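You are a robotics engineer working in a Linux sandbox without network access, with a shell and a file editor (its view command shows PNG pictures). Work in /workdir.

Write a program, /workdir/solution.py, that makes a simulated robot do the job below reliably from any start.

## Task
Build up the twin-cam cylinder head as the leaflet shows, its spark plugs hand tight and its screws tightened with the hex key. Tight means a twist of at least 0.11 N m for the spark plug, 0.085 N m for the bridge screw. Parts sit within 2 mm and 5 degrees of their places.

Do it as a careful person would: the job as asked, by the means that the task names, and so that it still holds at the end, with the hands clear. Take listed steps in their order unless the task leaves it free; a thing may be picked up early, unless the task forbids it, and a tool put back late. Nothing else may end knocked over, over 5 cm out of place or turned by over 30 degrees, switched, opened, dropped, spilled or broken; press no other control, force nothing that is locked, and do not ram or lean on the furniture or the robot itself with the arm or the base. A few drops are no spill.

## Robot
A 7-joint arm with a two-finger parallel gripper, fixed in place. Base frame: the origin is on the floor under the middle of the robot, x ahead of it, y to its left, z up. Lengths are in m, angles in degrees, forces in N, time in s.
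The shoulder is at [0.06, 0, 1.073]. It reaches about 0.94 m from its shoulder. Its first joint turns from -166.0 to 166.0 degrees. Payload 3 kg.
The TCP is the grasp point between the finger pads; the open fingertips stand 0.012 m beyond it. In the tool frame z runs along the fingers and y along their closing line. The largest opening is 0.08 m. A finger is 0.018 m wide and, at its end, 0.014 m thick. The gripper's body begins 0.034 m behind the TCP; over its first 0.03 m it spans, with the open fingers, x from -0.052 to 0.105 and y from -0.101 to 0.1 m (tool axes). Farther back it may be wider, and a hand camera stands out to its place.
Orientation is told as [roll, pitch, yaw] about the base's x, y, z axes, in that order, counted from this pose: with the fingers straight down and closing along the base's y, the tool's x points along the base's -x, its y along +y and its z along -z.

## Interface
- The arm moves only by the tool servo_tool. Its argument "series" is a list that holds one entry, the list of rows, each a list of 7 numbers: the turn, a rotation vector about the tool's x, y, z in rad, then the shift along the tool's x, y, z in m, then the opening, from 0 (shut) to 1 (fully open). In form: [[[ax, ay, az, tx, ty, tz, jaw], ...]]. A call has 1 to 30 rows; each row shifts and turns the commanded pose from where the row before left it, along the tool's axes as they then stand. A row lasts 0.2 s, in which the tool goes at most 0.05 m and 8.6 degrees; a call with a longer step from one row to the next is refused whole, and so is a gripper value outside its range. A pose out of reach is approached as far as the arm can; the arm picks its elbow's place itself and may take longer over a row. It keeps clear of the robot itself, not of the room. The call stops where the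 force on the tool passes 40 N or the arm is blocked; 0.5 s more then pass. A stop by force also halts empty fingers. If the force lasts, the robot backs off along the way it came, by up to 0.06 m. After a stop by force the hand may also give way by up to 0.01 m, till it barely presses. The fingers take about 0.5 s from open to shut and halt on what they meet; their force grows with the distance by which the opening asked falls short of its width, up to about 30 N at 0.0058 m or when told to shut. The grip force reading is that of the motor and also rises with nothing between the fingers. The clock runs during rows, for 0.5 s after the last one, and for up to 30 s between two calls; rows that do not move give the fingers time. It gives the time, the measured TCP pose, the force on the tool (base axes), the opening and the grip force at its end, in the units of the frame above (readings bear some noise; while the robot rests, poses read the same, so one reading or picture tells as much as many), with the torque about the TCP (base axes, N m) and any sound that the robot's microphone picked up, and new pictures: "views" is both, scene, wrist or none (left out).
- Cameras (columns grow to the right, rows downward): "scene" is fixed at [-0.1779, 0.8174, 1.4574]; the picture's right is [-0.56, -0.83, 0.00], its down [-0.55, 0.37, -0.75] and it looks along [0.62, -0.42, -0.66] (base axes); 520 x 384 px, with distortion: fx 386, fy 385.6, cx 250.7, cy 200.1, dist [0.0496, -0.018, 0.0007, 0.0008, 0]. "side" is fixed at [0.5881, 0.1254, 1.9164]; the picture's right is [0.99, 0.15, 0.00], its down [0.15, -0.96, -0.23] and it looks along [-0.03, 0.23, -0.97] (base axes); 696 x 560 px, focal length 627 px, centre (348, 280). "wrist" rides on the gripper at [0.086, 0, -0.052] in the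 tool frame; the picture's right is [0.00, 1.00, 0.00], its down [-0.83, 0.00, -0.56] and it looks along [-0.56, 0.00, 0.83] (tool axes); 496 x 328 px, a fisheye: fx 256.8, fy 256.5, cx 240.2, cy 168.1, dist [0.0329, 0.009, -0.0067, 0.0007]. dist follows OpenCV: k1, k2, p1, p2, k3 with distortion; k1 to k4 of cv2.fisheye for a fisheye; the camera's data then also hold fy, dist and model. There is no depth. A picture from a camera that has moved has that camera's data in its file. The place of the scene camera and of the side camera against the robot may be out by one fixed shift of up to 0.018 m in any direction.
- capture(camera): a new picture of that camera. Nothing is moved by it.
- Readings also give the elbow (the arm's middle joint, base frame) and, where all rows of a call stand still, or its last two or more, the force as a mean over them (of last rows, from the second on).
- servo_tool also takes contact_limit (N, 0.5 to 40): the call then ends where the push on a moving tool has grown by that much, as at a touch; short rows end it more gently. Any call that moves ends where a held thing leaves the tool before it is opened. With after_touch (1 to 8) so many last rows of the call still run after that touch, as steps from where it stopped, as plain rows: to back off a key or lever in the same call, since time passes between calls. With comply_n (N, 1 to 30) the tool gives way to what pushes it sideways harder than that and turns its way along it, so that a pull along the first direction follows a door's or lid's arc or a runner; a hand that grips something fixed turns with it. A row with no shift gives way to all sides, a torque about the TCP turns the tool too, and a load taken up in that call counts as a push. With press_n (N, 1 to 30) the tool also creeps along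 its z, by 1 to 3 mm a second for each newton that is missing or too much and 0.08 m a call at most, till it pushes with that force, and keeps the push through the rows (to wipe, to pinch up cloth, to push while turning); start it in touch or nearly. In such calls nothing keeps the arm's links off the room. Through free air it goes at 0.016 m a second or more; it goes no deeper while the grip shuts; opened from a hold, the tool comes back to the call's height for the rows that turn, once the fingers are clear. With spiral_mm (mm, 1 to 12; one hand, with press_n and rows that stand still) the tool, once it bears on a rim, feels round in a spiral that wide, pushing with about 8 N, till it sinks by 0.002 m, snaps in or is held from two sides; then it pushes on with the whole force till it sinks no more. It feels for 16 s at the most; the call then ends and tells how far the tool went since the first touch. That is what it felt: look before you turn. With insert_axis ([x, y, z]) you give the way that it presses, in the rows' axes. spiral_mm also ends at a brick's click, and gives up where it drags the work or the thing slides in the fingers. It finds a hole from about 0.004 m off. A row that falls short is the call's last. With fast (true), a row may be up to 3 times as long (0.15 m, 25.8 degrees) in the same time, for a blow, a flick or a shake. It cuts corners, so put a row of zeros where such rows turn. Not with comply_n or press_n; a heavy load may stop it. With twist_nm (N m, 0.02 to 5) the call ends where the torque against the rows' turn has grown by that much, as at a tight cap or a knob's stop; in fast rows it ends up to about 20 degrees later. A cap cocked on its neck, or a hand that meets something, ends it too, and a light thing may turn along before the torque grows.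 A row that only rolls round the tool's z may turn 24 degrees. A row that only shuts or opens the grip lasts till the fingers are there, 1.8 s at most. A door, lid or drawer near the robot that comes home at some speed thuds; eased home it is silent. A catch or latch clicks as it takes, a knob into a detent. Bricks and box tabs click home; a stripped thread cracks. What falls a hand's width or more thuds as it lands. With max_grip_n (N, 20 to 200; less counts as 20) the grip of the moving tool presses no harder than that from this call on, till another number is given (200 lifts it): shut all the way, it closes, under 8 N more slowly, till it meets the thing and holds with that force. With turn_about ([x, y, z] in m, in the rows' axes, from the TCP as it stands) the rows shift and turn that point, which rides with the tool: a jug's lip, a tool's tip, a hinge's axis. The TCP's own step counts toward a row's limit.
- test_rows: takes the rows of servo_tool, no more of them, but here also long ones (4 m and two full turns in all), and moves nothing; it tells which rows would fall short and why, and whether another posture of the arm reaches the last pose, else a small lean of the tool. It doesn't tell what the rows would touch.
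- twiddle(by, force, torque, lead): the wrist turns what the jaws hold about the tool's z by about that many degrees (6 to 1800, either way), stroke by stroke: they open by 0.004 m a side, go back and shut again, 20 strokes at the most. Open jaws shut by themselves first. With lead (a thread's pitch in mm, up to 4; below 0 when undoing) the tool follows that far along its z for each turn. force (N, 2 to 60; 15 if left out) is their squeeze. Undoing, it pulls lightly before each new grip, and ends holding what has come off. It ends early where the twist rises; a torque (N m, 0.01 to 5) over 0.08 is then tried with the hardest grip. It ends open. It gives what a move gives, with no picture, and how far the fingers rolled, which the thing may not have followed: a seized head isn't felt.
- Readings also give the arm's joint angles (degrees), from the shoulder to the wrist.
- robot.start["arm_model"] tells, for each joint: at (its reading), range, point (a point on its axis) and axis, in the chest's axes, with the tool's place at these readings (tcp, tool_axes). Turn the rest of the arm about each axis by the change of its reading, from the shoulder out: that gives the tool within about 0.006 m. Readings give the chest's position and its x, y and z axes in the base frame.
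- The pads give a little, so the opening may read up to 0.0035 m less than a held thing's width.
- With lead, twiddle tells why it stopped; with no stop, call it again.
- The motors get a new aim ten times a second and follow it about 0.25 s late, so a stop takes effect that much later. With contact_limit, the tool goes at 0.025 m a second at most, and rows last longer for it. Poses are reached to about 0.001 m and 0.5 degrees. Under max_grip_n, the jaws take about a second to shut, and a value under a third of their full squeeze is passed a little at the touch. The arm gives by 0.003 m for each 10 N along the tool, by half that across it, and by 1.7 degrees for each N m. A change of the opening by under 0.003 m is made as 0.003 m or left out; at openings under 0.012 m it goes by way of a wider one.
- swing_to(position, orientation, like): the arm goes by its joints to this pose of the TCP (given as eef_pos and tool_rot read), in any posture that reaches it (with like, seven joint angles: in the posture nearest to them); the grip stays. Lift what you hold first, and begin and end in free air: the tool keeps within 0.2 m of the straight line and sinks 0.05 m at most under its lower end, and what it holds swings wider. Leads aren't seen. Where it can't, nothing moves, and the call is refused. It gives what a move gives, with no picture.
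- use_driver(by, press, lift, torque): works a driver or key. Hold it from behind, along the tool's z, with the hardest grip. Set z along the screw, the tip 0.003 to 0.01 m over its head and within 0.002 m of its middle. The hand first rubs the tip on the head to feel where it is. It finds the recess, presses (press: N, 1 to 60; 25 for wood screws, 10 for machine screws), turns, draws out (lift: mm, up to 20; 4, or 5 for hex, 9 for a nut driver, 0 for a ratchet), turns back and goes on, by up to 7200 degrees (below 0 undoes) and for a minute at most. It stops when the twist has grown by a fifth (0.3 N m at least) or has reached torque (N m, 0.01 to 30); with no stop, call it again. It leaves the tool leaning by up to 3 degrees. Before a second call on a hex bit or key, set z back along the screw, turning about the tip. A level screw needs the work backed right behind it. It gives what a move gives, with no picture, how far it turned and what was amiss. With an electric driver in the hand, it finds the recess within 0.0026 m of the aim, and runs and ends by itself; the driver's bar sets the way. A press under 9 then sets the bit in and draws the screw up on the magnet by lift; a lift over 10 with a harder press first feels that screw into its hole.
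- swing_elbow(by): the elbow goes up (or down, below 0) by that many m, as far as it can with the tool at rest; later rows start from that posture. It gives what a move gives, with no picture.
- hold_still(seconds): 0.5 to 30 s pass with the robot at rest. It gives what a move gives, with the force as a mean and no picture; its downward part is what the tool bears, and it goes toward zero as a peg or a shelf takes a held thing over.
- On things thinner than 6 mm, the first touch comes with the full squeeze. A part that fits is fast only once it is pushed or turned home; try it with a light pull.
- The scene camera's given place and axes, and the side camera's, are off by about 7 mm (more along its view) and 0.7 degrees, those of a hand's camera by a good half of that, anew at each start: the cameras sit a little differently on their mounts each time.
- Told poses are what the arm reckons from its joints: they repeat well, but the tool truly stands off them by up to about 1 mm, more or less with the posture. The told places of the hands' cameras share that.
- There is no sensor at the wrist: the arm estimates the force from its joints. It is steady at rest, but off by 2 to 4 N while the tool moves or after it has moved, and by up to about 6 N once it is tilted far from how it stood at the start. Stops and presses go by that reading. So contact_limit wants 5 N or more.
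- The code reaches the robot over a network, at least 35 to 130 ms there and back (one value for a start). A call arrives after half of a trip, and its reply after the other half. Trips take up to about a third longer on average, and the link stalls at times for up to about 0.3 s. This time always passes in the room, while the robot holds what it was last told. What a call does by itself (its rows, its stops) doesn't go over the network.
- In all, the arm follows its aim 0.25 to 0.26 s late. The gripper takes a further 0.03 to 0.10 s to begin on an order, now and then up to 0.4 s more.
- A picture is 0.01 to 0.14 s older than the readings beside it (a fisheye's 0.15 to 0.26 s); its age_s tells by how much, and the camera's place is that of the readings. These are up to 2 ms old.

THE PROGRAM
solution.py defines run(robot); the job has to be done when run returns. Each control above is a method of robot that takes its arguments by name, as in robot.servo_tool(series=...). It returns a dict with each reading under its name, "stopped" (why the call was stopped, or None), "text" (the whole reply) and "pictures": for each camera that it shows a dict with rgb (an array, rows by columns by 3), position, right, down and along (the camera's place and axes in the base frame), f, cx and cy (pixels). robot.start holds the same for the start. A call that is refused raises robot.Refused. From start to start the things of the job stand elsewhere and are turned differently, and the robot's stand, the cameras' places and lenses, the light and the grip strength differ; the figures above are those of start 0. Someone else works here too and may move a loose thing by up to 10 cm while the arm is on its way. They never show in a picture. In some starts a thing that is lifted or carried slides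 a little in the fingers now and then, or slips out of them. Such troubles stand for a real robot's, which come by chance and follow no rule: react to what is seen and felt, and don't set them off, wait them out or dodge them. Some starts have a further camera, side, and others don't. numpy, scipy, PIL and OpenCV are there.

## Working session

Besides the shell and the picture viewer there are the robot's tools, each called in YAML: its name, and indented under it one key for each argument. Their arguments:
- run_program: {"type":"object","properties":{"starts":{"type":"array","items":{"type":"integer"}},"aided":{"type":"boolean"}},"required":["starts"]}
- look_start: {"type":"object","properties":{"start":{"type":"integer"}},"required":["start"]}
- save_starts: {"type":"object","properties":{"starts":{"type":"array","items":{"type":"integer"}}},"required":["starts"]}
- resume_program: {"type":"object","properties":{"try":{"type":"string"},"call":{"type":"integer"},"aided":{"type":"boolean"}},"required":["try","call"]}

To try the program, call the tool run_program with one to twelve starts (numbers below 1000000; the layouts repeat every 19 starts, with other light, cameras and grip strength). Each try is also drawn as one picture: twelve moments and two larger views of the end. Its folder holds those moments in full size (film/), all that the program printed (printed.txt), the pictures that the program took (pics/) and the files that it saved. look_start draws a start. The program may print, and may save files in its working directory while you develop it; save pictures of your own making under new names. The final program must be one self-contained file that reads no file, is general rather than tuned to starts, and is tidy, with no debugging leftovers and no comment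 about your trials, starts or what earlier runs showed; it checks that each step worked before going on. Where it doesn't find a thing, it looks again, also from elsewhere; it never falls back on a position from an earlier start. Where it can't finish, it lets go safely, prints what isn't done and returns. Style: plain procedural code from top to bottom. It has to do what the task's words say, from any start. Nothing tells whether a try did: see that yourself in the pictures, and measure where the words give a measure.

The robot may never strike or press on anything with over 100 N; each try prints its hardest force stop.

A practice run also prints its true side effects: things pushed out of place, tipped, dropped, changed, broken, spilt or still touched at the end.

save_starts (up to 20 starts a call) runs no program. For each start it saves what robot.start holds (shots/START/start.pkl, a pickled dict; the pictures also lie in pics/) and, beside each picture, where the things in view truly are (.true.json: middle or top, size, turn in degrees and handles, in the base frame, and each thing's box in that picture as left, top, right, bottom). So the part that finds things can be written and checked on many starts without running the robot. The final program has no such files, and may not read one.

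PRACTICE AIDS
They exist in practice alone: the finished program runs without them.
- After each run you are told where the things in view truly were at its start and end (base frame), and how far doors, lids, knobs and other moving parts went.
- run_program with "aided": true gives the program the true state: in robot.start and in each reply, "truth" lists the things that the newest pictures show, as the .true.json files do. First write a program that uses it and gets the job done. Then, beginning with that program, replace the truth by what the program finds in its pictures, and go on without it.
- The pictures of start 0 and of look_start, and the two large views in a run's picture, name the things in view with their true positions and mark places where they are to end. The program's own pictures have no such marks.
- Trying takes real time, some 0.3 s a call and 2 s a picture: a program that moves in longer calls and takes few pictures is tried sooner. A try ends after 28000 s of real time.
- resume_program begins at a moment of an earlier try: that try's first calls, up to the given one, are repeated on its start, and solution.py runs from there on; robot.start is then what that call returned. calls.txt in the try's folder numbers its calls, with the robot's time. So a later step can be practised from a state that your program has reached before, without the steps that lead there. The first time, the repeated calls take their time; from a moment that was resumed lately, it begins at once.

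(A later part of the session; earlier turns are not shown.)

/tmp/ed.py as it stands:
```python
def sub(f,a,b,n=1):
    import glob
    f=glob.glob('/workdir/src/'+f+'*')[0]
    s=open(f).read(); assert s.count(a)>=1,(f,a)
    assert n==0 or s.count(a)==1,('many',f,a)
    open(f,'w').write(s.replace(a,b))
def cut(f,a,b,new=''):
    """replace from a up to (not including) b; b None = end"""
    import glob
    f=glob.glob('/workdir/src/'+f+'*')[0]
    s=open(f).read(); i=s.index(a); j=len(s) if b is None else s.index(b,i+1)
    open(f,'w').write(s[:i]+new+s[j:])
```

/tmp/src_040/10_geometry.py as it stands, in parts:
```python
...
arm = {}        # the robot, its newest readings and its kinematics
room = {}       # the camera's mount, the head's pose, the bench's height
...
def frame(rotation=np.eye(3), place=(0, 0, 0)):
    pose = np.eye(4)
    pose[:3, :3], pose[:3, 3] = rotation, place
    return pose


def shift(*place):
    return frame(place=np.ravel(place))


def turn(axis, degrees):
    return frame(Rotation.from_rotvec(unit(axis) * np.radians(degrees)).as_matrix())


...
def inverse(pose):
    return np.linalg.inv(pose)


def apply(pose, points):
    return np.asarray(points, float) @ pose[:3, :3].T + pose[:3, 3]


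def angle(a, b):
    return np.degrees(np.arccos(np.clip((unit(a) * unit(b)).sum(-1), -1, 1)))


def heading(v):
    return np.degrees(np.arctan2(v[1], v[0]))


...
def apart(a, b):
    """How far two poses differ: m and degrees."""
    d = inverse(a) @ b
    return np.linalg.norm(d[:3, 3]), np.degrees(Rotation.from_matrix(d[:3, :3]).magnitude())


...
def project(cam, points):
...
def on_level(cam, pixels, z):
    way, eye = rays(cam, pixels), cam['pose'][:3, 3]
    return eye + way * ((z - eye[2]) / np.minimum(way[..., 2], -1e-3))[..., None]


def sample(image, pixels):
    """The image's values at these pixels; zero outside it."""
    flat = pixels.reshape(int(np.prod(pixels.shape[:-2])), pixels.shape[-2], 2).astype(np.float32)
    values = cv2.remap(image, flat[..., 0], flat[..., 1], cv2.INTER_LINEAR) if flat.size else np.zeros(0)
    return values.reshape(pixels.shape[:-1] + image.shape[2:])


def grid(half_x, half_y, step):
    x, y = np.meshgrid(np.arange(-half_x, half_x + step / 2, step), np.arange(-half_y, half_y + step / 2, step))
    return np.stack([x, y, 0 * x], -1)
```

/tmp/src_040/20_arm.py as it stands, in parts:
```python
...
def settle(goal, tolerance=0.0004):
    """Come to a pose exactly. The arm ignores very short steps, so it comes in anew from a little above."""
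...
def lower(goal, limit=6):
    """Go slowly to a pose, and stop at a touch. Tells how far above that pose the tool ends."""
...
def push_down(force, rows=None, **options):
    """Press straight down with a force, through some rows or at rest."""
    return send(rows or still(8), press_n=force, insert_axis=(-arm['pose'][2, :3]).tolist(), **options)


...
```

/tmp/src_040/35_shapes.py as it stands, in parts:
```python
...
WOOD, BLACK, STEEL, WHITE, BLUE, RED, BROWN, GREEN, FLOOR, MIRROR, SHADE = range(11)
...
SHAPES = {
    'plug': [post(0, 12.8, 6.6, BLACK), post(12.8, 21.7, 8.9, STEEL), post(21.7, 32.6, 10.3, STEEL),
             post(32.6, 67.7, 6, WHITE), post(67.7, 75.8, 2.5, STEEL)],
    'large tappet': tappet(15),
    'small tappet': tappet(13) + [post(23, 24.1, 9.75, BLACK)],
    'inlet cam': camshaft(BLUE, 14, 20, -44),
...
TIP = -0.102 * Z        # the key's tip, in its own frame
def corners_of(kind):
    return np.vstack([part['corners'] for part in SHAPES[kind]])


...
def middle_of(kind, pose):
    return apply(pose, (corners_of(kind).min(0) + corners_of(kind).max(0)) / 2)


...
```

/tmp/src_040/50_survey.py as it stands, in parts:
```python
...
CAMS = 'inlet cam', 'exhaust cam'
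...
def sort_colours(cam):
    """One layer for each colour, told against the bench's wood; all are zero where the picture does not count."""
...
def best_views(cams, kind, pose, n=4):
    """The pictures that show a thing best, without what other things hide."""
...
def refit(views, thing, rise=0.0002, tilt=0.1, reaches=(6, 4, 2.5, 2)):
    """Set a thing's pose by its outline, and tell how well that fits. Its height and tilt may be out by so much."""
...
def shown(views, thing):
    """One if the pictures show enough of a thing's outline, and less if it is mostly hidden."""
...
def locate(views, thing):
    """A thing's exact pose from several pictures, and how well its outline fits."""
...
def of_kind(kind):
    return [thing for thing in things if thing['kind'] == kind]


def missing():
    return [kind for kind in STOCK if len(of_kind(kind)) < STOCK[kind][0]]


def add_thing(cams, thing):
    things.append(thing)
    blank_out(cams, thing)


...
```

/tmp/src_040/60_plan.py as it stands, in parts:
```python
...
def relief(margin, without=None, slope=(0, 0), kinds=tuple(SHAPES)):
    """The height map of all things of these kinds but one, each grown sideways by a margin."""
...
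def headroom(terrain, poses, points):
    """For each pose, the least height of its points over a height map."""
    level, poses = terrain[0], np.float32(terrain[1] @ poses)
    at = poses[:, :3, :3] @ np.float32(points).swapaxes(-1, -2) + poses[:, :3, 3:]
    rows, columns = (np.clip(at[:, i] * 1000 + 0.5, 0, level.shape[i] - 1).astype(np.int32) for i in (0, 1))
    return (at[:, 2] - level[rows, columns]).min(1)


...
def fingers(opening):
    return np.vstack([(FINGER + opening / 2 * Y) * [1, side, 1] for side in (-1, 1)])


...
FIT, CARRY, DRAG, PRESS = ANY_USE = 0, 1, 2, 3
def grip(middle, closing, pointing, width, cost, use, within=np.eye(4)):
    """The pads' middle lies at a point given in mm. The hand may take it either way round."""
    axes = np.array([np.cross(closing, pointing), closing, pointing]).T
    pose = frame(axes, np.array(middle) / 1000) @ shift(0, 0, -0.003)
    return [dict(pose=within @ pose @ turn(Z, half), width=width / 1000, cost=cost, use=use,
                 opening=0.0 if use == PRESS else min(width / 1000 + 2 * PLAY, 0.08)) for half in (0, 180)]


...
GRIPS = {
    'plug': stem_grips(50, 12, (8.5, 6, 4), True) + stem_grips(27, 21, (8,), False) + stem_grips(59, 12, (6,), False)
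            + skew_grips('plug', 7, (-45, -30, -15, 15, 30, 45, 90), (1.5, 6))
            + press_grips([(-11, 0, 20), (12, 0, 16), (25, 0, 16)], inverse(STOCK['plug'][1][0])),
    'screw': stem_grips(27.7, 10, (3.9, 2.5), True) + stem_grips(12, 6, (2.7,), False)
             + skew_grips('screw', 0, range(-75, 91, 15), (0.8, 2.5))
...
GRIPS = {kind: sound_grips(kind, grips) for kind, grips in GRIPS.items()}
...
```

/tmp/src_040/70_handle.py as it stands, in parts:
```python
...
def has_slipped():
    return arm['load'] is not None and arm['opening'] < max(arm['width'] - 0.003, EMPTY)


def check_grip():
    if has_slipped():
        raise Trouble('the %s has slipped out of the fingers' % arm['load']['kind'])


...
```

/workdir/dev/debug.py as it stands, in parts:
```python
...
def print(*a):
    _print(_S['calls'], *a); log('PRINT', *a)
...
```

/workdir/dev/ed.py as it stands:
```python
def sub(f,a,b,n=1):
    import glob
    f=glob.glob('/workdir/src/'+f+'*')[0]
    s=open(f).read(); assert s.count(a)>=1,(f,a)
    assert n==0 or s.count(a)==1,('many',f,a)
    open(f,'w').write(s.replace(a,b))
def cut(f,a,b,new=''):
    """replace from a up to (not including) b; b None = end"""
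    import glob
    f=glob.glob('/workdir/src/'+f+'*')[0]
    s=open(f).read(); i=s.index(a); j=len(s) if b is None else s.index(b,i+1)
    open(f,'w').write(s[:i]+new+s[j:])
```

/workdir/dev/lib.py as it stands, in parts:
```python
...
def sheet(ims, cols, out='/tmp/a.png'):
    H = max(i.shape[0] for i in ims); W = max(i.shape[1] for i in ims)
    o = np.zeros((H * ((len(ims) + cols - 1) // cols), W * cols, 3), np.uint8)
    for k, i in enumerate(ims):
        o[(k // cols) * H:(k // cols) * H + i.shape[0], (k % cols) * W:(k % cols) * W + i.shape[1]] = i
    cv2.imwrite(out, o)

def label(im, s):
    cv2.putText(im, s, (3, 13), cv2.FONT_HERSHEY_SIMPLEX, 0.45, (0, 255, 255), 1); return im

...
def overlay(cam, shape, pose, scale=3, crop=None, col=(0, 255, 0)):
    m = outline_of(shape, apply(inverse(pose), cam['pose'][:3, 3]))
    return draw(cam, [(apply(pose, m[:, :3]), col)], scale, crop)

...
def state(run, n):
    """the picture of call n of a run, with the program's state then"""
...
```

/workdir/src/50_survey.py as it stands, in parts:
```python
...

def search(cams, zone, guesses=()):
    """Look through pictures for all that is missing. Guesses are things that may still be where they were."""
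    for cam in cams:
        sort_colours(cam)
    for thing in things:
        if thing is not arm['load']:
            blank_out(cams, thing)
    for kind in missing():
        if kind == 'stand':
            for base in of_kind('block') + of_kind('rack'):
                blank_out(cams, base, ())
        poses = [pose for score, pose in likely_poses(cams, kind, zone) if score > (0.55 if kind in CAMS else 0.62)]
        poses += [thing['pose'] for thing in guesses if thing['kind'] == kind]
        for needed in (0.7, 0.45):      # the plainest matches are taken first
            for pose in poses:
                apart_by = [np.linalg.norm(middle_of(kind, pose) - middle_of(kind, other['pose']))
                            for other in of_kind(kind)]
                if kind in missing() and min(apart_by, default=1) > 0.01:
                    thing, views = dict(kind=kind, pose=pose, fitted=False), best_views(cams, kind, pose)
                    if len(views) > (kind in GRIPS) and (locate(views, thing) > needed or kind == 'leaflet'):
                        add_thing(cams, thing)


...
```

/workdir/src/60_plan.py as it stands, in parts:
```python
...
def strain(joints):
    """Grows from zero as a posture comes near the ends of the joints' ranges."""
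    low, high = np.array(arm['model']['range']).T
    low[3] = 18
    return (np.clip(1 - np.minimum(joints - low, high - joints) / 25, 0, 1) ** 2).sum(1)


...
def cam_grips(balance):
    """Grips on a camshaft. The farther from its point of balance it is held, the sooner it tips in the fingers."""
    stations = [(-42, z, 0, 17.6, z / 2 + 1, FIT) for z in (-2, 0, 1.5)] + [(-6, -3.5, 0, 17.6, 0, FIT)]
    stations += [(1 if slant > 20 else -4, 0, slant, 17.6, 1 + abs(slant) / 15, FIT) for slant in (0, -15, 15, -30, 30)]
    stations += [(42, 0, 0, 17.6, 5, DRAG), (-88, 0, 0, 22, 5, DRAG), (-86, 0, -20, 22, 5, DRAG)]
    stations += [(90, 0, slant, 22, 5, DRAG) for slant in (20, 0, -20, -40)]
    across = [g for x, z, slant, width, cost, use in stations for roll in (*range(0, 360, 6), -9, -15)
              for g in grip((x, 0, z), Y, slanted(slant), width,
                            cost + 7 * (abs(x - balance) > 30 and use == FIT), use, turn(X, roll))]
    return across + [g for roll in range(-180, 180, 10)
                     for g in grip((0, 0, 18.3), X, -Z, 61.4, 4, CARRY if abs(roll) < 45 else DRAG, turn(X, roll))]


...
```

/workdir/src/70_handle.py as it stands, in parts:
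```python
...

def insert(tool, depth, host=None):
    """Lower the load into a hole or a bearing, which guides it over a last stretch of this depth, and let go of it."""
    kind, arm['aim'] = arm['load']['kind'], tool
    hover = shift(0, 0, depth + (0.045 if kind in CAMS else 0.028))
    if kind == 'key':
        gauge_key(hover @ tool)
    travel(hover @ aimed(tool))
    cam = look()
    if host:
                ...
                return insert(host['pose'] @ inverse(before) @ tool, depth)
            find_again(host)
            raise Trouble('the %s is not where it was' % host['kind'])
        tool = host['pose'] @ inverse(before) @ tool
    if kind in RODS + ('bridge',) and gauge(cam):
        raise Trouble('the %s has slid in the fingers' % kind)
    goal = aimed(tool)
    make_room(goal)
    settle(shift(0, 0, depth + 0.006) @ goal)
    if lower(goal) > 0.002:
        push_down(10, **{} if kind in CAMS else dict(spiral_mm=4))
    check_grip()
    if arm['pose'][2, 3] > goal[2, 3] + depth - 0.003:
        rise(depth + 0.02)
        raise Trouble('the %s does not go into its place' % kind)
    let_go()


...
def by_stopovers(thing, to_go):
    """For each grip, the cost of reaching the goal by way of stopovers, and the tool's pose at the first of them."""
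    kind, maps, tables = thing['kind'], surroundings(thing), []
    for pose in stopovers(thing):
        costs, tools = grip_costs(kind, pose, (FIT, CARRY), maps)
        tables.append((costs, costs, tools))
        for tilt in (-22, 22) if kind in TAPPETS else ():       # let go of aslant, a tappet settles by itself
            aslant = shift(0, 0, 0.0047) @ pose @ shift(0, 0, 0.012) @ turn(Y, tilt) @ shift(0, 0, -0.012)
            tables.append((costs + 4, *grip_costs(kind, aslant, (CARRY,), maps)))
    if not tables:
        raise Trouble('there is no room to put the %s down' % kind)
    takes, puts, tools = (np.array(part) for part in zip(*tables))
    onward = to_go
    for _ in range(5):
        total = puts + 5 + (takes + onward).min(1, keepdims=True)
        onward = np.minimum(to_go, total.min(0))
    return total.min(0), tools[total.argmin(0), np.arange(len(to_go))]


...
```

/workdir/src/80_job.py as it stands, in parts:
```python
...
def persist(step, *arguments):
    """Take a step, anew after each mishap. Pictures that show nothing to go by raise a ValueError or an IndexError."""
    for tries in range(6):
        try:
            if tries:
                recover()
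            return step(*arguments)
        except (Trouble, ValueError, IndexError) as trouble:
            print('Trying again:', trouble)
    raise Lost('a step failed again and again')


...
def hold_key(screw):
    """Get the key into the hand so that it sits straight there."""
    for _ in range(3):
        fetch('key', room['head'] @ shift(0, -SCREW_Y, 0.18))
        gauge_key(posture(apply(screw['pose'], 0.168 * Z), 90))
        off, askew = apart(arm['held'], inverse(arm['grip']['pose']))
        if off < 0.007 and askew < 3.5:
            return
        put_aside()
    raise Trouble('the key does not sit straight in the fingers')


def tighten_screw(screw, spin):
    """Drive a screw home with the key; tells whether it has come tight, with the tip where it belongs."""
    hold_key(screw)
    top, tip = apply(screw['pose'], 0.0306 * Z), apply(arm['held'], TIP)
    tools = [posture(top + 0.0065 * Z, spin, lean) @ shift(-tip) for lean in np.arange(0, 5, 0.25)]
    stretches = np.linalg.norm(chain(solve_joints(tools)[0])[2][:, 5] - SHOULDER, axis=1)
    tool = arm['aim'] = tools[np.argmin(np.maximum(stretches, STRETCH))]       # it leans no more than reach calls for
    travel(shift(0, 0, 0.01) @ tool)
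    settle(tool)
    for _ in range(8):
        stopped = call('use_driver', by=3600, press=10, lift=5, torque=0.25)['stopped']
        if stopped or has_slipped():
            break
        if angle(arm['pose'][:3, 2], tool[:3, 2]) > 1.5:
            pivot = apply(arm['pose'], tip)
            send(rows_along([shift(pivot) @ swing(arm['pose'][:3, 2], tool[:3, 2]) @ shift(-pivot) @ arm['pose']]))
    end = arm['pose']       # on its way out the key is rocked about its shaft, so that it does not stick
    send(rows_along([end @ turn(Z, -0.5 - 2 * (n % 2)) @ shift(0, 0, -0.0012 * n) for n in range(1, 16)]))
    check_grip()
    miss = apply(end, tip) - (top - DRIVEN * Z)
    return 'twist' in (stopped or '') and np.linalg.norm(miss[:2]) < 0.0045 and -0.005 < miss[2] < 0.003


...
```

```bash
cd /workdir; rm -rf /tmp/src_040b; cp -r src /tmp/src_040b; python3 - <<'E'
import sys; sys.path.insert(0,'dev')
from ed import *
# A
sub('70', '''def insert(tool, depth, host=None):''', '''def feel_for_hole(goal, depth):
    """Try a screw's tip at one spot after another, since a sliding search would twist it out of the fingers."""
    axes = turn(Z, heading(goal[:3, 2]))
    for step in sorted(grid(0.0045, 0.0015, 0.0015).reshape(-1, 3), key=lambda p: np.linalg.norm(p * [1, 1.5, 0])):
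        aside = shift(apply(axes, step)) @ goal
        settle(shift(0, 0, depth + 0.006) @ aside)
        if lower(aside) < depth - 0.003:
            return
        check_grip()


def insert(tool, depth, host=None):''')
sub('70', '''    settle(shift(0, 0, depth + 0.006) @ goal)
    if lower(goal) > 0.002:
        push_down(10, **{} if kind in CAMS else dict(spiral_mm=4))
''', '''    if kind == 'screw':
        feel_for_hole(goal, depth)
    else:
        settle(shift(0, 0, depth + 0.006) @ goal)
        if lower(goal) > 0.002:
            push_down(10, **{} if kind in CAMS else dict(spiral_mm=4))
''')
# B
sub('60', '''    return across + [g for roll in range(-180, 180, 10)
                     for g in grip((0, 0, 18.3), X, -Z, 61.4, 4, CARRY if abs(roll) < 45 else DRAG, turn(X, roll))]
''', '''    on_lobes = [(roll, 4, DRAG) for roll in range(-180, 180, 10)] + [(roll, 25, CARRY) for roll in range(-40, 41, 10)]
    return across + [g for roll, cost, use in on_lobes for g in grip((0, 0, 18.3), X, -Z, 61.4, cost, use, turn(X, roll))]
''')
sub('70', '''    for _ in range(5):
        total = puts''', '''    for _ in range(8):
        total = puts''')
sub('80', 'for tries in range(6):', 'for tries in range(10):')
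# C
sub('60', '''    """Grows from zero as a posture comes near the ends of the joints' ranges."""
    low, high = np.array(arm['model']['range']).T
    low[3] = 18
    return (np.clip(1 - np.minimum(joints - low, high - joints) / 25, 0, 1) ** 2).sum(1)
''', '''    """Grows from zero as a posture comes near the ends of the joints' ranges, or two pairs of axes line up at once."""
    low, high = np.array(arm['model']['range']).T
    low[3] = 18
    return ((np.clip(1 - np.minimum(joints - low, high - joints) / 25, 0, 1) ** 2).sum(1)
            + np.clip(1 - np.hypot(joints[:, 1], joints[:, 5]) / 25, 0, 1))
''')
# F
sub('80', '''        if off < 0.007 and askew < 3.5:
''', '''        if off < 0.007 and askew < 3.5 and arm['held'][2, 3] < inverse(arm['grip']['pose'])[2, 3] + 0.0025:
''')
sub('80', '''        if stopped or has_slipped():
            break
        if angle(''', '''        if stopped or has_slipped() or arm['pose'][2, 3] > tool[2, 3] - 0.002:      # or the key creeps out of the grip
            break
        if angle(''')
E
awk 'length>120' src/*; grep -n "040_start220" -c /dev/null; W=200 dev/lg 040_start220 560 615 'refit\|forget\|best_pick' | head -50
```

```text
    return across + [g for roll, cost, use in on_lobes for g in grip((0, 0, 18.3), X, -Z, 61.4, cost, use, turn(X, roll))]
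0
 560 1546 insert <96.5 56.9 59.1|-0.63 0.53 -0.57> 0.0108
 562 1552 gauge -> 0 cam562 held-nominal [ 0.8 0. -0.7]
 567 1560 lower -> 9.997e-05 <95.6 57.3 59.5|-0.63 0.52 -0.57> off [-0.2 0. 0.1]
 570 1564 sits -> True 
 570 1564 tighten_screw screw<-88.0 -64.0 20.7|0 0 1> 135
 570 1564 hold_key screw<-88.0 -64.0 20.7|0 0 1>
 570 1564 approach key<386.2 48.4 30.5|0 0.01 1> <386.2 48.5 33.5|0 -0.01 -1> 0.0235 
 575 1577 lower -> 0.0007307 <386.1 48.8 34.4|0 -0.01 -1> off [ 0.5 -0. 0.7]
 576 1578 grasp -> None grip(use 0 w 16) n0 open 16.4
 579 1587 gauge -> 0.0004755 cam579 held-nominal [0.3 0. 0.4]
 585 1649 * use_driver <-88.5 -63.9 159.1|0 0 -1> turned: 0.0 | stopped: the bit has found no recess
 586 1652 tighten_screw -> False 
 586 1652 tighten_screw screw<-88.0 64.0 20.7|0 0 1> 135
 586 1652 hold_key screw<-88.0 64.0 20.7|0 0 1>
 588 1656 gauge -> 0.002071 cam588 held-nominal [ 0.4 -0.1 3.3]
 594 1726 * use_driver <-87.9 63.8 166.4|0 -0.01 -1> turned: 582.0
 595 1783 * use_driver <-88.4 62.3 168.0|0 -0.01 -1> turned: 565.0
 596 1843 * use_driver <-89.0 62.6 170.3|0.01 -0.01 -1> turned: 303.0
 597 1871 * use_driver <-88.6 59.7 173.2|0.01 -0.01 -1> turned: 263.0 | stopped: it turns freely and follows no thread
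 598 1875 tighten_screw -> False 
 598 1875 tighten_screw screw<88.0 -64.0 20.7|0 0 1> 135
 598 1875 hold_key screw<88.0 -64.0 20.7|0 0 1>
 599 1878 * servo_tool <-7.6 -4.8 200.2|0.01 -0.01 -1> heard: thud | stopped in row 11: the held thing left the tool; the commanded pose is now the measured one
 599 1878 PRINT Trying again: the key has slipped out of the fingers
 599 1878 recover
 600 1879 find_again key<-7.6 -5.2 -35.9|-0.01 0 1>
 600 1879 look_round [0.528 0.398 0.739] key<-7.6 -5.2 -35.9|-0.01 0 1>
 606 1898 search -> None missing ['key']
 615 1918 search -> None missing ['key']
 615 1918 tighten_screw screw<88.0 -64.0 20.7|0 0 1> 135
 615 1918 hold_key screw<88.0 -64.0 20.7|0 0 1>
 615 1918 take_stock [[-0.17 0.27 ..] [-0.02 0.35 [0.42 0.25 -0.25 -0.42]] [0.12 0.27 ..]]
```

```bash
cd /workdir; python3 - <<'E'
import sys; sys.path.insert(0,'dev')
from ed import *
sub('60', '''    return across + [g for roll, cost, use in on_lobes for g in grip((0, 0, 18.3), X, -Z, 61.4, cost, use, turn(X, roll))]
''', '''    return across + [g for roll, cost, use in on_lobes
                     for g in grip((0, 0, 18.3), X, -Z, 61.4, cost, use, turn(X, roll))]
''')
sub('50', '''def search(cams, zone, guesses=()):''', '''def is_new(kind, pose):
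    return kind in missing() and all(np.linalg.norm(middle_of(kind, pose) - middle_of(kind, other['pose'])) > 0.01
                                     for other in of_kind(kind))


def red_spots(cams):
    """Points over the bench, clear of all known things, that the pictures agree to be red; the surest first."""
    pixels = [5 * np.argwhere(cam['colours'][::5, ::5, RED] > 0.99)[:, ::-1] for cam in cams]
    spots = np.vstack([on_level(cam, some, room['bench'] + height)
                       for cam, some in zip(cams, pixels) for height in np.arange(0.004, 0.17, 0.005)])
    spots = spots[headroom(relief(0.004), np.tile(np.eye(4), (len(spots), 1, 1)), spots[:, None]) > 0.003]
    votes = sum(sample(cam['colours'][..., RED] - 2 * cam['colours'][..., WOOD], project(cam, spots)[:, None][:30000]) for cam in cams)
    return spots


def search(cams, zone, guesses=()):''')
sub('50', '''                apart_by = [np.linalg.norm(middle_of(kind, pose) - middle_of(kind, other['pose']))
                            for other in of_kind(kind)]
                if kind in missing() and min(apart_by, default=1) > 0.01:
                    thing, views = dict(kind=kind, pose=pose, fitted=False), best_views(cams, kind, pose)
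                    if len(views) > (kind in GRIPS) and (locate(views, thing) > needed or kind == 'leaflet'):
                        add_thing(cams, thing)
''', '''                if is_new(kind, pose):
                    thing, views = dict(kind=kind, pose=pose, fitted=False), best_views(cams, kind, pose)
                    fits = len(views) > (kind in GRIPS) and (locate(views, thing) > needed or kind == 'leaflet')
                    if fits and is_new(kind, thing['pose']):
                        add_thing(cams, thing)
''')
cut('50','def red_spots','def search(')
E
W=170 dev/lg 040_start219 515 560 'refit\|forget\|best_pick' | head -30; W=170 dev/lg 040_start220 600 720 'refit\|forget\|best_pick' | head -40; ls runs/040_start219/c05* runs/040_start220/c06* runs/040_start220/c07*| sed 's/.*\///' | tr '\n' ' '; grep -n "def mount_camera" -A22 src/*; grep -l "key has slipped" runs/*/log.txt
```

```text
 515 1644 FOUND small tappet<-166.6 -160.4 -58.1|0 0 -1> 
 518 1654 gauge -> 7.069e-05 cam518 held-nominal [ 2.7 -0.2 -2.4]
 518 1654 plan_stroke -> {gain=0.09687 thing=small tappet<-166.6 -160.4 -58.1|0 0 -1> tools=[<-178.7 -144.5 22.0|-0.01 0 -1> <-154.7 -186.1 22.0|-0.01 0 -1>] step=<-81.3 
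 520 1669 lower -> 0.0009183 <-178.7 -144.1 22.9|-0.01 0 -1> off [ 0.4 -0. 0.9]
 522 1675 find_again small tappet<-146.4 -195.6 -58.1|0 0 -1>
 522 1675 look_round [0.514 0.045 0.752] small tappet<-146.4 -195.6 -58.1|0 0 -1>
 527 1690 * servo_tool <-83.5 -200.7 62.1|0.05 -0.04 -1> stopped in row 8: the held thing left the tool; the commanded pose is now the measured one
 527 1690 PRINT Trying again: the key has slipped out of the fingers
 527 1690 recover
 528 1691 find_again key<-82.1 -198.4 -36.0|-0.06 0.04 1>
 528 1691 look_round [ 0.509 -0.022 0.74 ] key<-82.1 -198.4 -36.0|-0.06 0.04 1>
 534 1711 FOUND small tappet<-137.3 -187.0 -58.1|0 0 -1> 
 534 1711 search -> None missing ['key']
 542 1728 search -> None missing ['key']
 542 1728 approach small tappet<-137.3 -187.0 -58.1|0 0 -1> <-137.5 -185.7 -64.4|0.07 -0.42 -0.91> 0.033 
 548 1750 lower -> -6.391e-05 <-138.7 -184.7 -64.6|0.07 -0.42 -0.91> off [ 1. 0.7 -0.1]
 549 1752 grasp -> None grip(use 1 w 26) n19 open 25.1
 552 1761 lower -> -4.338e-06 <-229.5 -165.2 -60.5|0.69 0.07 -0.72> off [ 0. -0.3 -0. ]
 554 1764 find_again small tappet<-236.3 -164.7 -60.3|0.93 0 -0.37>
 554 1764 look_round [0.545 0.124 0.757] small tappet<-236.3 -164.7 -60.3|0.93 0 -0.37>
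 560 1781 FOUND small tappet<-220.1 -167.0 -69.2|-1 0 0> 
 560 1781 search -> None missing ['key']
 560 1781 approach small tappet<-220.1 -167.0 -69.2|-1 0 0> <-237.2 -167.0 -64.1|0.71 0 -0.71> 0.033 
 600 1879 find_again key<-7.6 -5.2 -35.9|-0.01 0 1>
 600 1879 look_round [0.528 0.398 0.739] key<-7.6 -5.2 -35.9|-0.01 0 1>
 606 1898 search -> None missing ['key']
 615 1918 search -> None missing ['key']
 615 1918 tighten_screw screw<88.0 -64.0 20.7|0 0 1> 135
 615 1918 hold_key screw<88.0 -64.0 20.7|0 0 1>
 615 1918 take_stock [[-0.17 0.27 ..] [-0.02 0.35 [0.42 0.25 -0.25 -0.42]] [0.12 0.27 ..]]
 652 1996 search -> None missing ['key']
 652 1996 take_stock [[-0.24 0.22 ..] [-0.06 0.22 ..] [0.17 0.22 ..]]
 704 2121 search -> None missing ['key']
 704 2121 PRINT Stopped: no key is to be found
 704 2121 return_key
 704 2121 take_stock [[-0.17 0.27 ..] [-0.02 0.35 [0.42 0.25 -0.25 -0.42]] [0.12 0.27 ..]]
c0501.pkl c0503.pkl c0505.pkl c0511.pkl c0513.pkl c0515.pkl c0518.pkl c0524.pkl c0526.pkl c0530.pkl c0532.pkl c0534.pkl c0536.pkl c0538.pkl c0540.pkl c0542.pkl c0545.pkl c0556.pkl c0558.pkl c0560.pkl c0562.pkl c0573.pkl c0575.pkl c0577.pkl c0579.pkl c0590.pkl c0592.pkl c0594.pkl c0596.pkl c0602.pkl c0604.pkl c0606.pkl c0608.pkl c0610.pkl c0613.pkl c0615.pkl c0617.pkl c0620.pkl c0622.pkl c0624.pkl c0626.pkl c0628.pkl c0630.pkl c0632.pkl c0634.pkl c0636.pkl c0638.pkl c0640.pkl c0642.pkl c0644.pkl c0646.pkl c0648.pkl c0650.pkl c0652.pkl c0655.pkl c0658.pkl c0660.pkl c0662.pkl c0664.pkl c0666.pkl c0668.pkl c0670.pkl c0673.pkl c0675.pkl c0678.pkl c0680.pkl c0682.pkl c0684.pkl c0686.pkl c0688.pkl c0692.pkl c0694.pkl c0696.pkl c0698.pkl c0700.pkl c0702.pkl c0704.pkl c0708.pkl c0711.pkl c0713.pkl c0715.pkl c0717.pkl c0719.pkl c0721.pkl c0723.pkl c0725.pkl c0727.pkl c0729.pkl c0731.pkl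 c0733.pkl c0735.pkl c0737.pkl c0739.pkl c0741.pkl c0743.pkl c0746.pkl c0749.pkl c0751.pkl c0753.pkl c0755.pkl c0757.pkl c0759.pkl c0761.pkl c0764.pkl c0766.pkl c0769.pkl c0771.pkl c0773.pkl c0775.pkl c0777.pkl c0779.pkl c0782.pkl c0784.pkl c0786.pkl c0788.pkl c0790.pkl c0792.pkl c0794.pkl c0796.pkl c0798.pkl src/40_head.py:36:def mount_camera(cam):
src/40_head.py-37-    """Put a picture of the hand's camera in its true place, and mask out the hand."""
src/40_head.py-38-    cam['tool'] = cam['told'] @ inverse(room['told mount'])
src/40_head.py-39-    cam['pose'] = cam['tool'] @ room['mount']
src/40_head.py-40-    clear = np.zeros(cam['rgb'].shape[:2], np.uint8)
src/40_head.py-41-    clear[4:-4, 4:-4] = 1
src/40_head.py-42-    half = cam['opening'] / 2
src/40_head.py-43-    for side in (-1, 1):
src/40_head.py-44-        for lump in ([(-0.0005, -0.006), (-0.0005, 0.012), (0.015, 0.012), (0.016, -0.006)],
src/40_head.py-45-                     [(0.008, -0.006), (0.016, -0.006), (0.028, -0.022), (0.028, -0.04), (0, -0.04), (0.008, -0.02)]):
src/40_head.py-46-            points = [(x, side * (half + y), z) for y, z in lump for x in (-0.0095, 0.0095)]
src/40_head.py-47-            cv2.fillConvexPoly(clear, cv2.convexHull(project(cam, apply(cam['tool'], points)).astype(np.int32)), 0)
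src/40_head.py-48-    rim = [(-0.02, y, -0.033) for y in np.linspace(-0.11, 0.11, 23)] + [(0.03, y, -0.033) for y in (0.11, 0, -0.11)]
src/40_head.py-49-    cv2.fillPoly(clear, [project(cam, apply(cam['tool'], rim)).astype(np.int32)], 0)
src/40_head.py-50-    cam['clear'] = cv2.erode(clear, np.ones((3, 3), np.uint8)).astype(np.float32)
src/40_head.py-51-    return cam
src/40_head.py-52-
src/40_head.py-53-
src/40_head.py-54-def look():
src/40_head.py-55-    """A picture from the hand's camera, with the arm at rest. Empty fingers are opened, and a load is masked out."""
src/40_head.py-56-    rows = 2
src/40_head.py-57-    if not arm['load'] and arm['jaw'] < 1 and headroom(relief(0.004), arm['pose'][None], fingers(0.08))[0] > 0.002:
src/40_head.py-58-        arm['jaw'], rows = 1.0, 4
runs/027_start26/log.txt
runs/028_start2/log.txt
runs/029_start34/log.txt
runs/038_start208/log.txt
runs/040_start219/log.txt
runs/040_start220/log.txt
```

```bash
cd /workdir; python3 - <<'E'
import sys; sys.path.insert(0,'dev')
from ed import *
sub('50', '''def search(cams, zone, guesses=()):''', '''def strewn_key(cams):
    """The likeliest pose of a key that rests in any way at all, with its handle on red and its shaft on black."""
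    def votes(points, colour):
        points = places[:, None] + points @ turns.as_matrix().transpose(0, 2, 1)
        return sum(sample(cam['colours'][..., colour] - cam['colours'][..., WOOD], project(cam, points)).mean(1)
                   for cam in cams)

    places = np.vstack([on_level(cam, 5 * np.argwhere(cam['colours'][::5, ::5, RED])[:, ::-1], room['bench'] + height)
                        for cam in cams for height in np.arange(0.004, 0.17, 0.005)])
    places = places[headroom(relief(0.008), np.tile(np.eye(4), (len(places), 1, 1)), places[:, None]) > 0.003]
    if not len(places):
        return None
    chance, handle = np.random.default_rng(0), np.mgrid[-32:33:8, -5:6:10, -6:7:12].reshape(3, -1).T / 1000
    places, turns = chance.choice(places, 20000), Rotation.from_quat(chance.normal(size=(20000, 4)))
    for spread in np.geomspace(1, 0.04, 12):
        best = np.argsort(-votes(handle, RED) - 0.5 * votes(np.linspace(0.3 * TIP, TIP, 12), BLACK))[:60].repeat(60)
        pose = frame(turns[best[0]].as_matrix(), places[best[0]])
        places = places[best] + chance.normal(0, 0.008 * spread, (len(best), 3))
        turns = turns[best] * Rotation.from_rotvec(chance.normal(0, spread * np.array([3, 0.5, 0.5]), (len(best), 3)))
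    return pose


def search(cams, zone, guesses=()):''')
E
cat > dev/t310.py <<'E'
from lib import *
import time
cases=[('040_start219/',[530,532,534]),('040_start219/',[536,538,540,542]),('040_start219/',[556,558,560]),('040_start220/',[602,604,606]),('040_start220/',[608,610,613,615]),
 ('040_start220/',[617,620,622,624,626,628,630,632,634,636,638,640,642,644,646,648,650,652]),('040_start220/',[655,658,660,662,664,666,668,670,673,675,678,680,682,684,686,688,692,694,696,698,700,702,704])]
ims=[]
for run,ns in cases:
    cams=[state(run,n) for n in ns]
    for c in cams: sort_colours(c)
    t=time.time(); pose=strewn_key(cams); dt=time.time()-t
    if pose is None: print(run,ns,None); continue
    thing=dict(kind='key',pose=pose,fitted=False); views=best_views(cams,'key',pose)
    sh=refit(views,thing,0.004,8) if views else 0
    h=inverse(room['head'])@thing['pose']
    print(run,ns[0],'%.1fs'%dt,[v['n'] for v in views],'share %.2f shown %.2f'%(sh,shown(views,thing) if views else 0),(h[:3,3]*1000).round(1),h[:3,0].round(2),h[:3,2].round(2),'moved',np.round(apart(pose,thing['pose']),3),'low %.4f'%(apply(thing['pose'],corners_of('key'))[:,2].min()-room['bench']))
    for v in (views+views+views)[:3]: ims.append(label(overlay(v,SHAPES['key'],thing['pose'],2,(330,260)),'%s %d'%(run[-4:],v['n'])))
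sheet(ims,6)
E
cd dev; export OMP_NUM_THREADS=1 OPENBLAS_NUM_THREADS=1; python3 t310.py
```

```text
040_start219/ 530 1.1s [532, 534, 530] share 0.84 shown 1.00 [ -60.7 -169.4  -43.3] [ 0.    0.36 -0.93] [0.01 0.93 0.36] moved [0.002 3.378] low -0.0008
040_start219/ 536 1.1s [542, 536, 540, 538] share 0.89 shown 1.00 [ -60.7 -169.5  -43.9] [ 0.01  0.36 -0.93] [0.02 0.93 0.36] moved [0.002 3.462] low -0.0007
040_start219/ 556 1.0s [556, 558, 560] share 0.40 shown 1.00 [ -48.3 -179.1  -64. ] [ 0.35  0.04 -0.94] [0.18 0.98 0.11] moved [0.002 9.242] low -0.0183
040_start220/ 602 0.9s [602, 606, 604] share 0.24 shown 0.61 [  0.6 -48.5  18.6] [-0.05 -1.   -0.02] [ 0.96 -0.06  0.29] moved [0.004 4.479] low 0.0689
040_start220/ 608 1.2s [615, 613] share 0.80 shown 1.00 [ 86.  201.3 -71.7] [ 1.   -0.05  0.  ] [ 0.  0. -1.] moved [0.004 1.892] low 0.0005
040_start220/ 617 3.4s [648, 646, 650, 644] share 0.82 shown 1.00 [ 86.3 201.5 -72.2] [-1.    0.05 -0.  ] [ 0. -0. -1.] moved [0.002 0.511] low 0.0000
040_start220/ 655 3.9s [700, 702, 698, 696] share 0.58 shown 1.00 [ 84.8 203.5 -80.6] [-0.96  0.02  0.28] [-0.01 -1.    0.03] moved [0.003 5.899] low -0.0160
```

View /tmp/a.png

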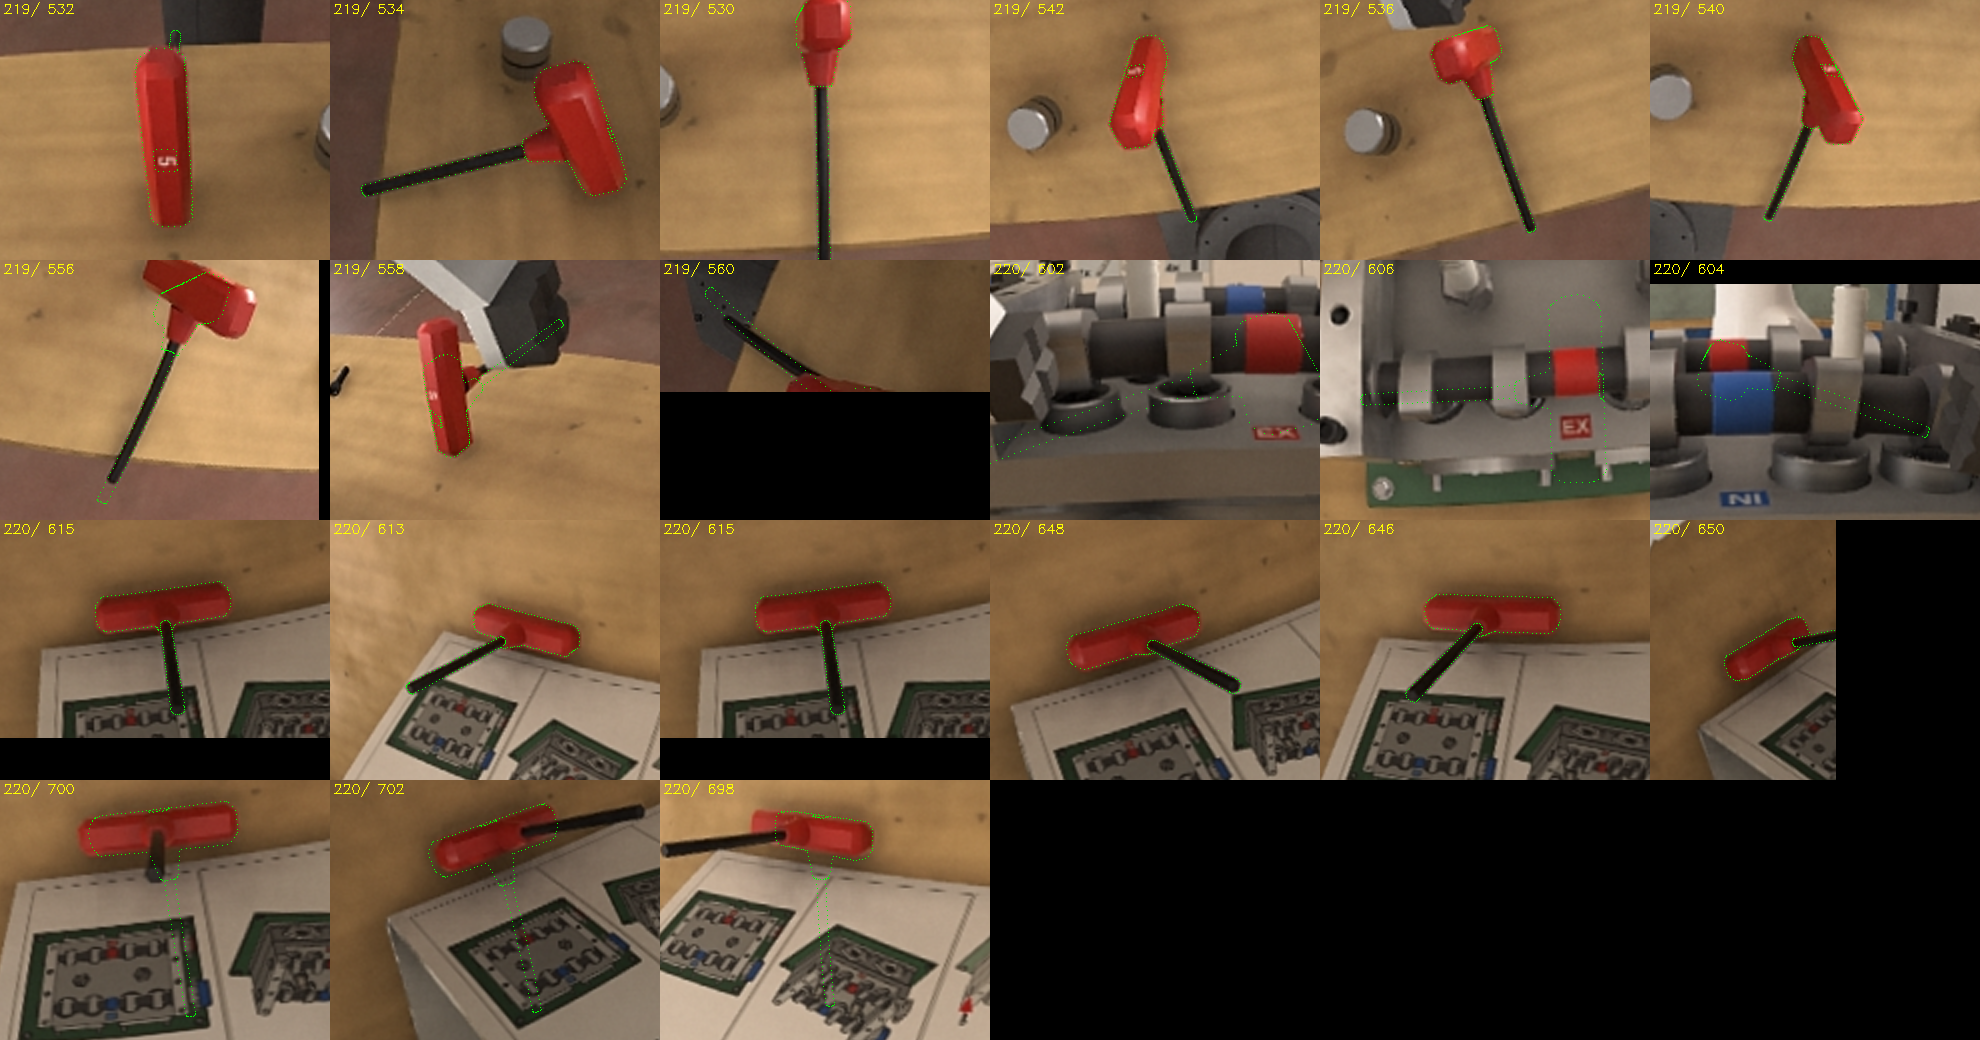

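```bash
cd /workdir; python3 - <<'E'
import sys; sys.path.insert(0,'dev')
from ed import *
cut('50','def strewn_key','def search(','''def strewn_key(cams):
    """The likeliest pose of a key that rests in any way at all, with its handle on red and its shaft on black."""
    def votes(points, colour):
        points = points @ poses[:, :3, :3].transpose(0, 2, 1) + poses[:, None, :3, 3]
        return sum(sample(2 * cam['colours'][..., colour] - cam['clear'], project(cam, points)).mean(1) for cam in cams)

    spots = np.vstack([on_level(cam, 5 * np.argwhere(cam['colours'][::5, ::5, RED])[:, ::-1], room['bench'] + height)
                       for cam in cams for height in np.arange(0.004, 0.17, 0.005)])
    spots = spots[headroom(relief(0.008), np.tile(np.eye(4), (len(spots), 1, 1)), spots[:, None]) > 0.003]
    if not len(spots):
        return None
    handle, shaft = np.mgrid[-32:33:8, -5:6:10, -6:7:12].reshape(3, -1).T / 1000, np.linspace(0.3 * TIP, TIP, 12)
    chance, poses = np.random.default_rng(0), np.tile(np.eye(4), (6000, 1, 1))
    poses[:, :3, 3] = chance.choice(spots, len(poses))
    for spread in (3, 3, *np.geomspace(1, 0.04, 12)):
        poses[:, :3, :3] @= Rotation.from_rotvec(spread * chance.normal(0, (3, 0.5, 0.5), (len(poses), 3))).as_matrix()
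        poses[:, :3, 3] += chance.normal(0, 0.008 * min(spread, 1), (len(poses), 3))
        sunk = np.clip(room['bench'] - (poses[:, 2, :3] @ corners_of('key').T).min(1) - poses[:, 2, 3], 0, 1)
        poses = poses[np.argsort(100 * sunk - votes(handle, RED) - 0.5 * votes(shaft, BLACK))[:100].repeat(60)]
    return poses[0]


''')
E
cd dev; export OMP_NUM_THREADS=1 OPENBLAS_NUM_THREADS=1; python3 -c "import numpy; print(numpy.__version__)"; python3 t310.py
```

```text
2.3.5
040_start219/ 530 1.2s [532] share 0.38 shown 1.00 [-74.  -81.9 120.3] [ 0.98 -0.18  0.01] [0.12 0.66 0.75] moved [0.003 2.301] low 0.1245
040_start219/ 536 1.4s [542, 540, 536, 538] share 0.89 shown 1.00 [ -60.7 -169.5  -43.9] [-0.01 -0.36  0.93] [0.02 0.93 0.36] moved [0.001 3.266] low -0.0007
040_start219/ 556 1.1s [556, 560, 558] share 0.86 shown 1.00 [ -59.6 -176.   -44.9] [-0.   -0.38  0.92] [-0.01  0.92  0.38] moved [0.002 4.511] low -0.0045
040_start220/ 602 1.1s [604] share 0.27 shown 1.00 [ -14.6 -510.   -51.2] [-0.08  1.    0.02] [0.99 0.08 0.14] moved [0.006 1.79 ] low 0.0136
040_start220/ 608 1.3s [615, 613] share 0.81 shown 1.00 [ 86.  201.3 -71.6] [ 1.   -0.05  0.  ] [ 0.  0. -1.] moved [0.002 0.711] low 0.0005
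040_start220/ 617 4.3s [648, 646, 650, 644] share 0.82 shown 1.00 [ 86.3 201.5 -72.1] [ 1.   -0.05  0.  ] [ 0. -0. -1.] moved [0.002 0.951] low 0.0000
040_start220/ 655 5.4s [700, 702, 698] share 0.84 shown 1.00 [ 86.3 201.9 -71.9] [-1.    0.05 -0.01] [ 0.01  0.   -1.  ] moved [0.002 2.775] low 0.0001
```

```bash
cd /workdir; python3 - <<'E'
import sys; sys.path.insert(0,'dev')
from ed import *
cut('50','def strewn_key','def search(','''def votes(cams, colour, poses, points):
    """For each pose, how many pictures show a colour at its points, less those that show another."""
    points = points @ poses[:, :3, :3].transpose(0, 2, 1) + poses[:, None, :3, 3]
    return sum(sample(2 * cam['colours'][..., colour] - cam['clear'], project(cam, points)).mean(1) for cam in cams)


def strewn_key(cams):
    """The likeliest pose of a key that rests in any way at all, with its handle on red and its shaft on black."""
    chance, poses, centre = np.random.default_rng(0), np.tile(np.eye(4), (30000, 1, 1)), np.zeros((1, 3))
    spots = np.vstack([on_level(cam, 4 * np.argwhere(cam['colours'][::4, ::4, RED])[:, ::-1], room['bench'] + height)
                       for cam in cams for height in np.arange(0.004, 0.17, 0.005)] + [centre])
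    poses[:, :3, 3] = chance.choice(spots, len(poses))
    poses = poses[(votes(cams, RED, poses, centre) > 1.5) & (headroom(relief(0.008), poses, centre) > 0.003)]
    if not len(poses):
        return None
    handle, shaft = np.mgrid[-32:33:8, -5:6:10, -6:7:12].reshape(3, -1).T / 1000, np.linspace(0.3 * TIP, TIP, 12)
    for spread in (3, 3, *np.geomspace(1, 0.04, 12)):
        poses = chance.choice(poses, 6000)
        poses[:, :3, :3] @= Rotation.from_rotvec(spread * chance.normal(0, (3, 0.5, 0.5), (6000, 3))).as_matrix()
        poses[:, :3, 3] += chance.normal(0, 0.005 * min(spread, 1), (6000, 3))
        sunk = np.clip(room['bench'] - (poses[:, 2, :3] @ corners_of('key').T).min(1) - poses[:, 2, 3], 0, 1)
        scores = votes(cams, RED, poses, handle) + 0.5 * votes(cams, BLACK, poses, shaft) - 100 * sunk
        poses = poses[np.argsort(-scores)[:100]]
    return poses[0]


''')
E
cd dev; export OMP_NUM_THREADS=1 OPENBLAS_NUM_THREADS=1; python3 t310.py; for r in 027_start26 028_start2 029_start34 038_start208; do grep -A14 "key has slipped" ../runs/$r/log.txt | grep "slipped\|FOUND key\|refit -> .*key" | cut -c1-170; done
```

```text
040_start219/ 530 1.3s [532, 534, 530] share 0.84 shown 1.00 [ -60.7 -169.4  -43.3] [ 0.    0.36 -0.93] [0.01 0.93 0.36] moved [0.002 0.583] low -0.0008
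040_start219/ 536 1.5s [542, 536, 540, 538] share 0.89 shown 1.00 [ -60.7 -169.5  -43.9] [ 0.01  0.36 -0.93] [0.02 0.93 0.36] moved [0.002 1.751] low -0.0007
040_start219/ 556 1.2s [556, 560, 558] share 0.86 shown 1.00 [ -59.6 -176.   -44.9] [ 0.    0.38 -0.92] [-0.01  0.92  0.38] moved [0.003 3.844] low -0.0045
040_start220/ 602 1.1s [602] share 0.44 shown 0.39 [ 41.3 198.9 -31.6] [-0.39  0.9   0.22] [-0.77 -0.45  0.45] moved [0.001 1.529] low 0.0018
040_start220/ 608 1.4s [615, 613] share 0.81 shown 1.00 [ 86.  201.3 -71.6] [ 1.   -0.05  0.  ] [ 0.  0. -1.] moved [0.002 2.399] low 0.0005
040_start220/ 617 4.5s [648, 646, 650, 644] share 0.82 shown 1.00 [ 86.3 201.5 -72.1] [ 1.   -0.05  0.  ] [ 0. -0. -1.] moved [0.002 0.958] low 0.0000
040_start220/ 655 5.4s [700, 702, 698] share 0.84 shown 1.00 [ 86.3 201.9 -71.9] [ 1.   -0.05  0.01] [ 0.01  0.   -1.  ] moved [0.002 2.767] low 0.0001
1886  4824  PRINT Trying again: the key has slipped out of the fingers
 506  1502    PRINT Trying again: the key has slipped out of the fingers
 513  1521            refit -> 0.8812 key<177.3 124.8 -73.7|-0.00 1.00 -0.00> [cam509 cam513 cam511] 
 513  1521            refit -> 0.6412 key<177.3 124.7 -73.4|0.01 1.00 0.05> [cam509 cam513 cam511] 
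 513  1521            FOUND key<177.3 124.7 -73.4|0.01 1.00 0.05> 
 768  2083  PRINT block 14 the key has slipped out of the fingers
 811  2176          refit -> 0 key<-271.3 -16.4 35.0|-0.06 -0.07 1.00> [cam781 cam779 cam801 cam777] 
 811  2176          refit -> 0 key<-271.3 -16.4 35.0|-0.06 -0.07 1.00> [cam781 cam779 cam801 cam777] 
 811  2176          refit -> 0 key<-319.0 -26.6 30.4|0.09 -0.16 0.98> [cam777 cam779] 
 811  2176          refit -> 0 key<-319.0 -26.6 30.4|0.09 -0.16 0.98> [cam777 cam779] 
 811  2176          refit -> 0 key<-304.7 -15.0 40.6|-0.05 -0.01 1.00> [cam801 cam781 cam777 cam783] 
 773  2633  PRINT Trying again: the key has slipped out of the fingers
 780  2652          refit -> 0.8997 key<349.0 11.1 -73.1|-0.08 1.00 -0.00> [cam776 cam780 cam778] 
 780  2652          refit -> 0.6702 key<348.9 11.1 -73.4|-0.07 1.00 0.05> [cam776 cam780 cam778] 
 780  2652          FOUND key<349.0 11.1 -73.1|-0.08 1.00 -0.00> 
 782  2660        refit -> 0.8409 key<348.5 10.9 -73.1|-0.08 1.00 -0.00> [cam782] 
```

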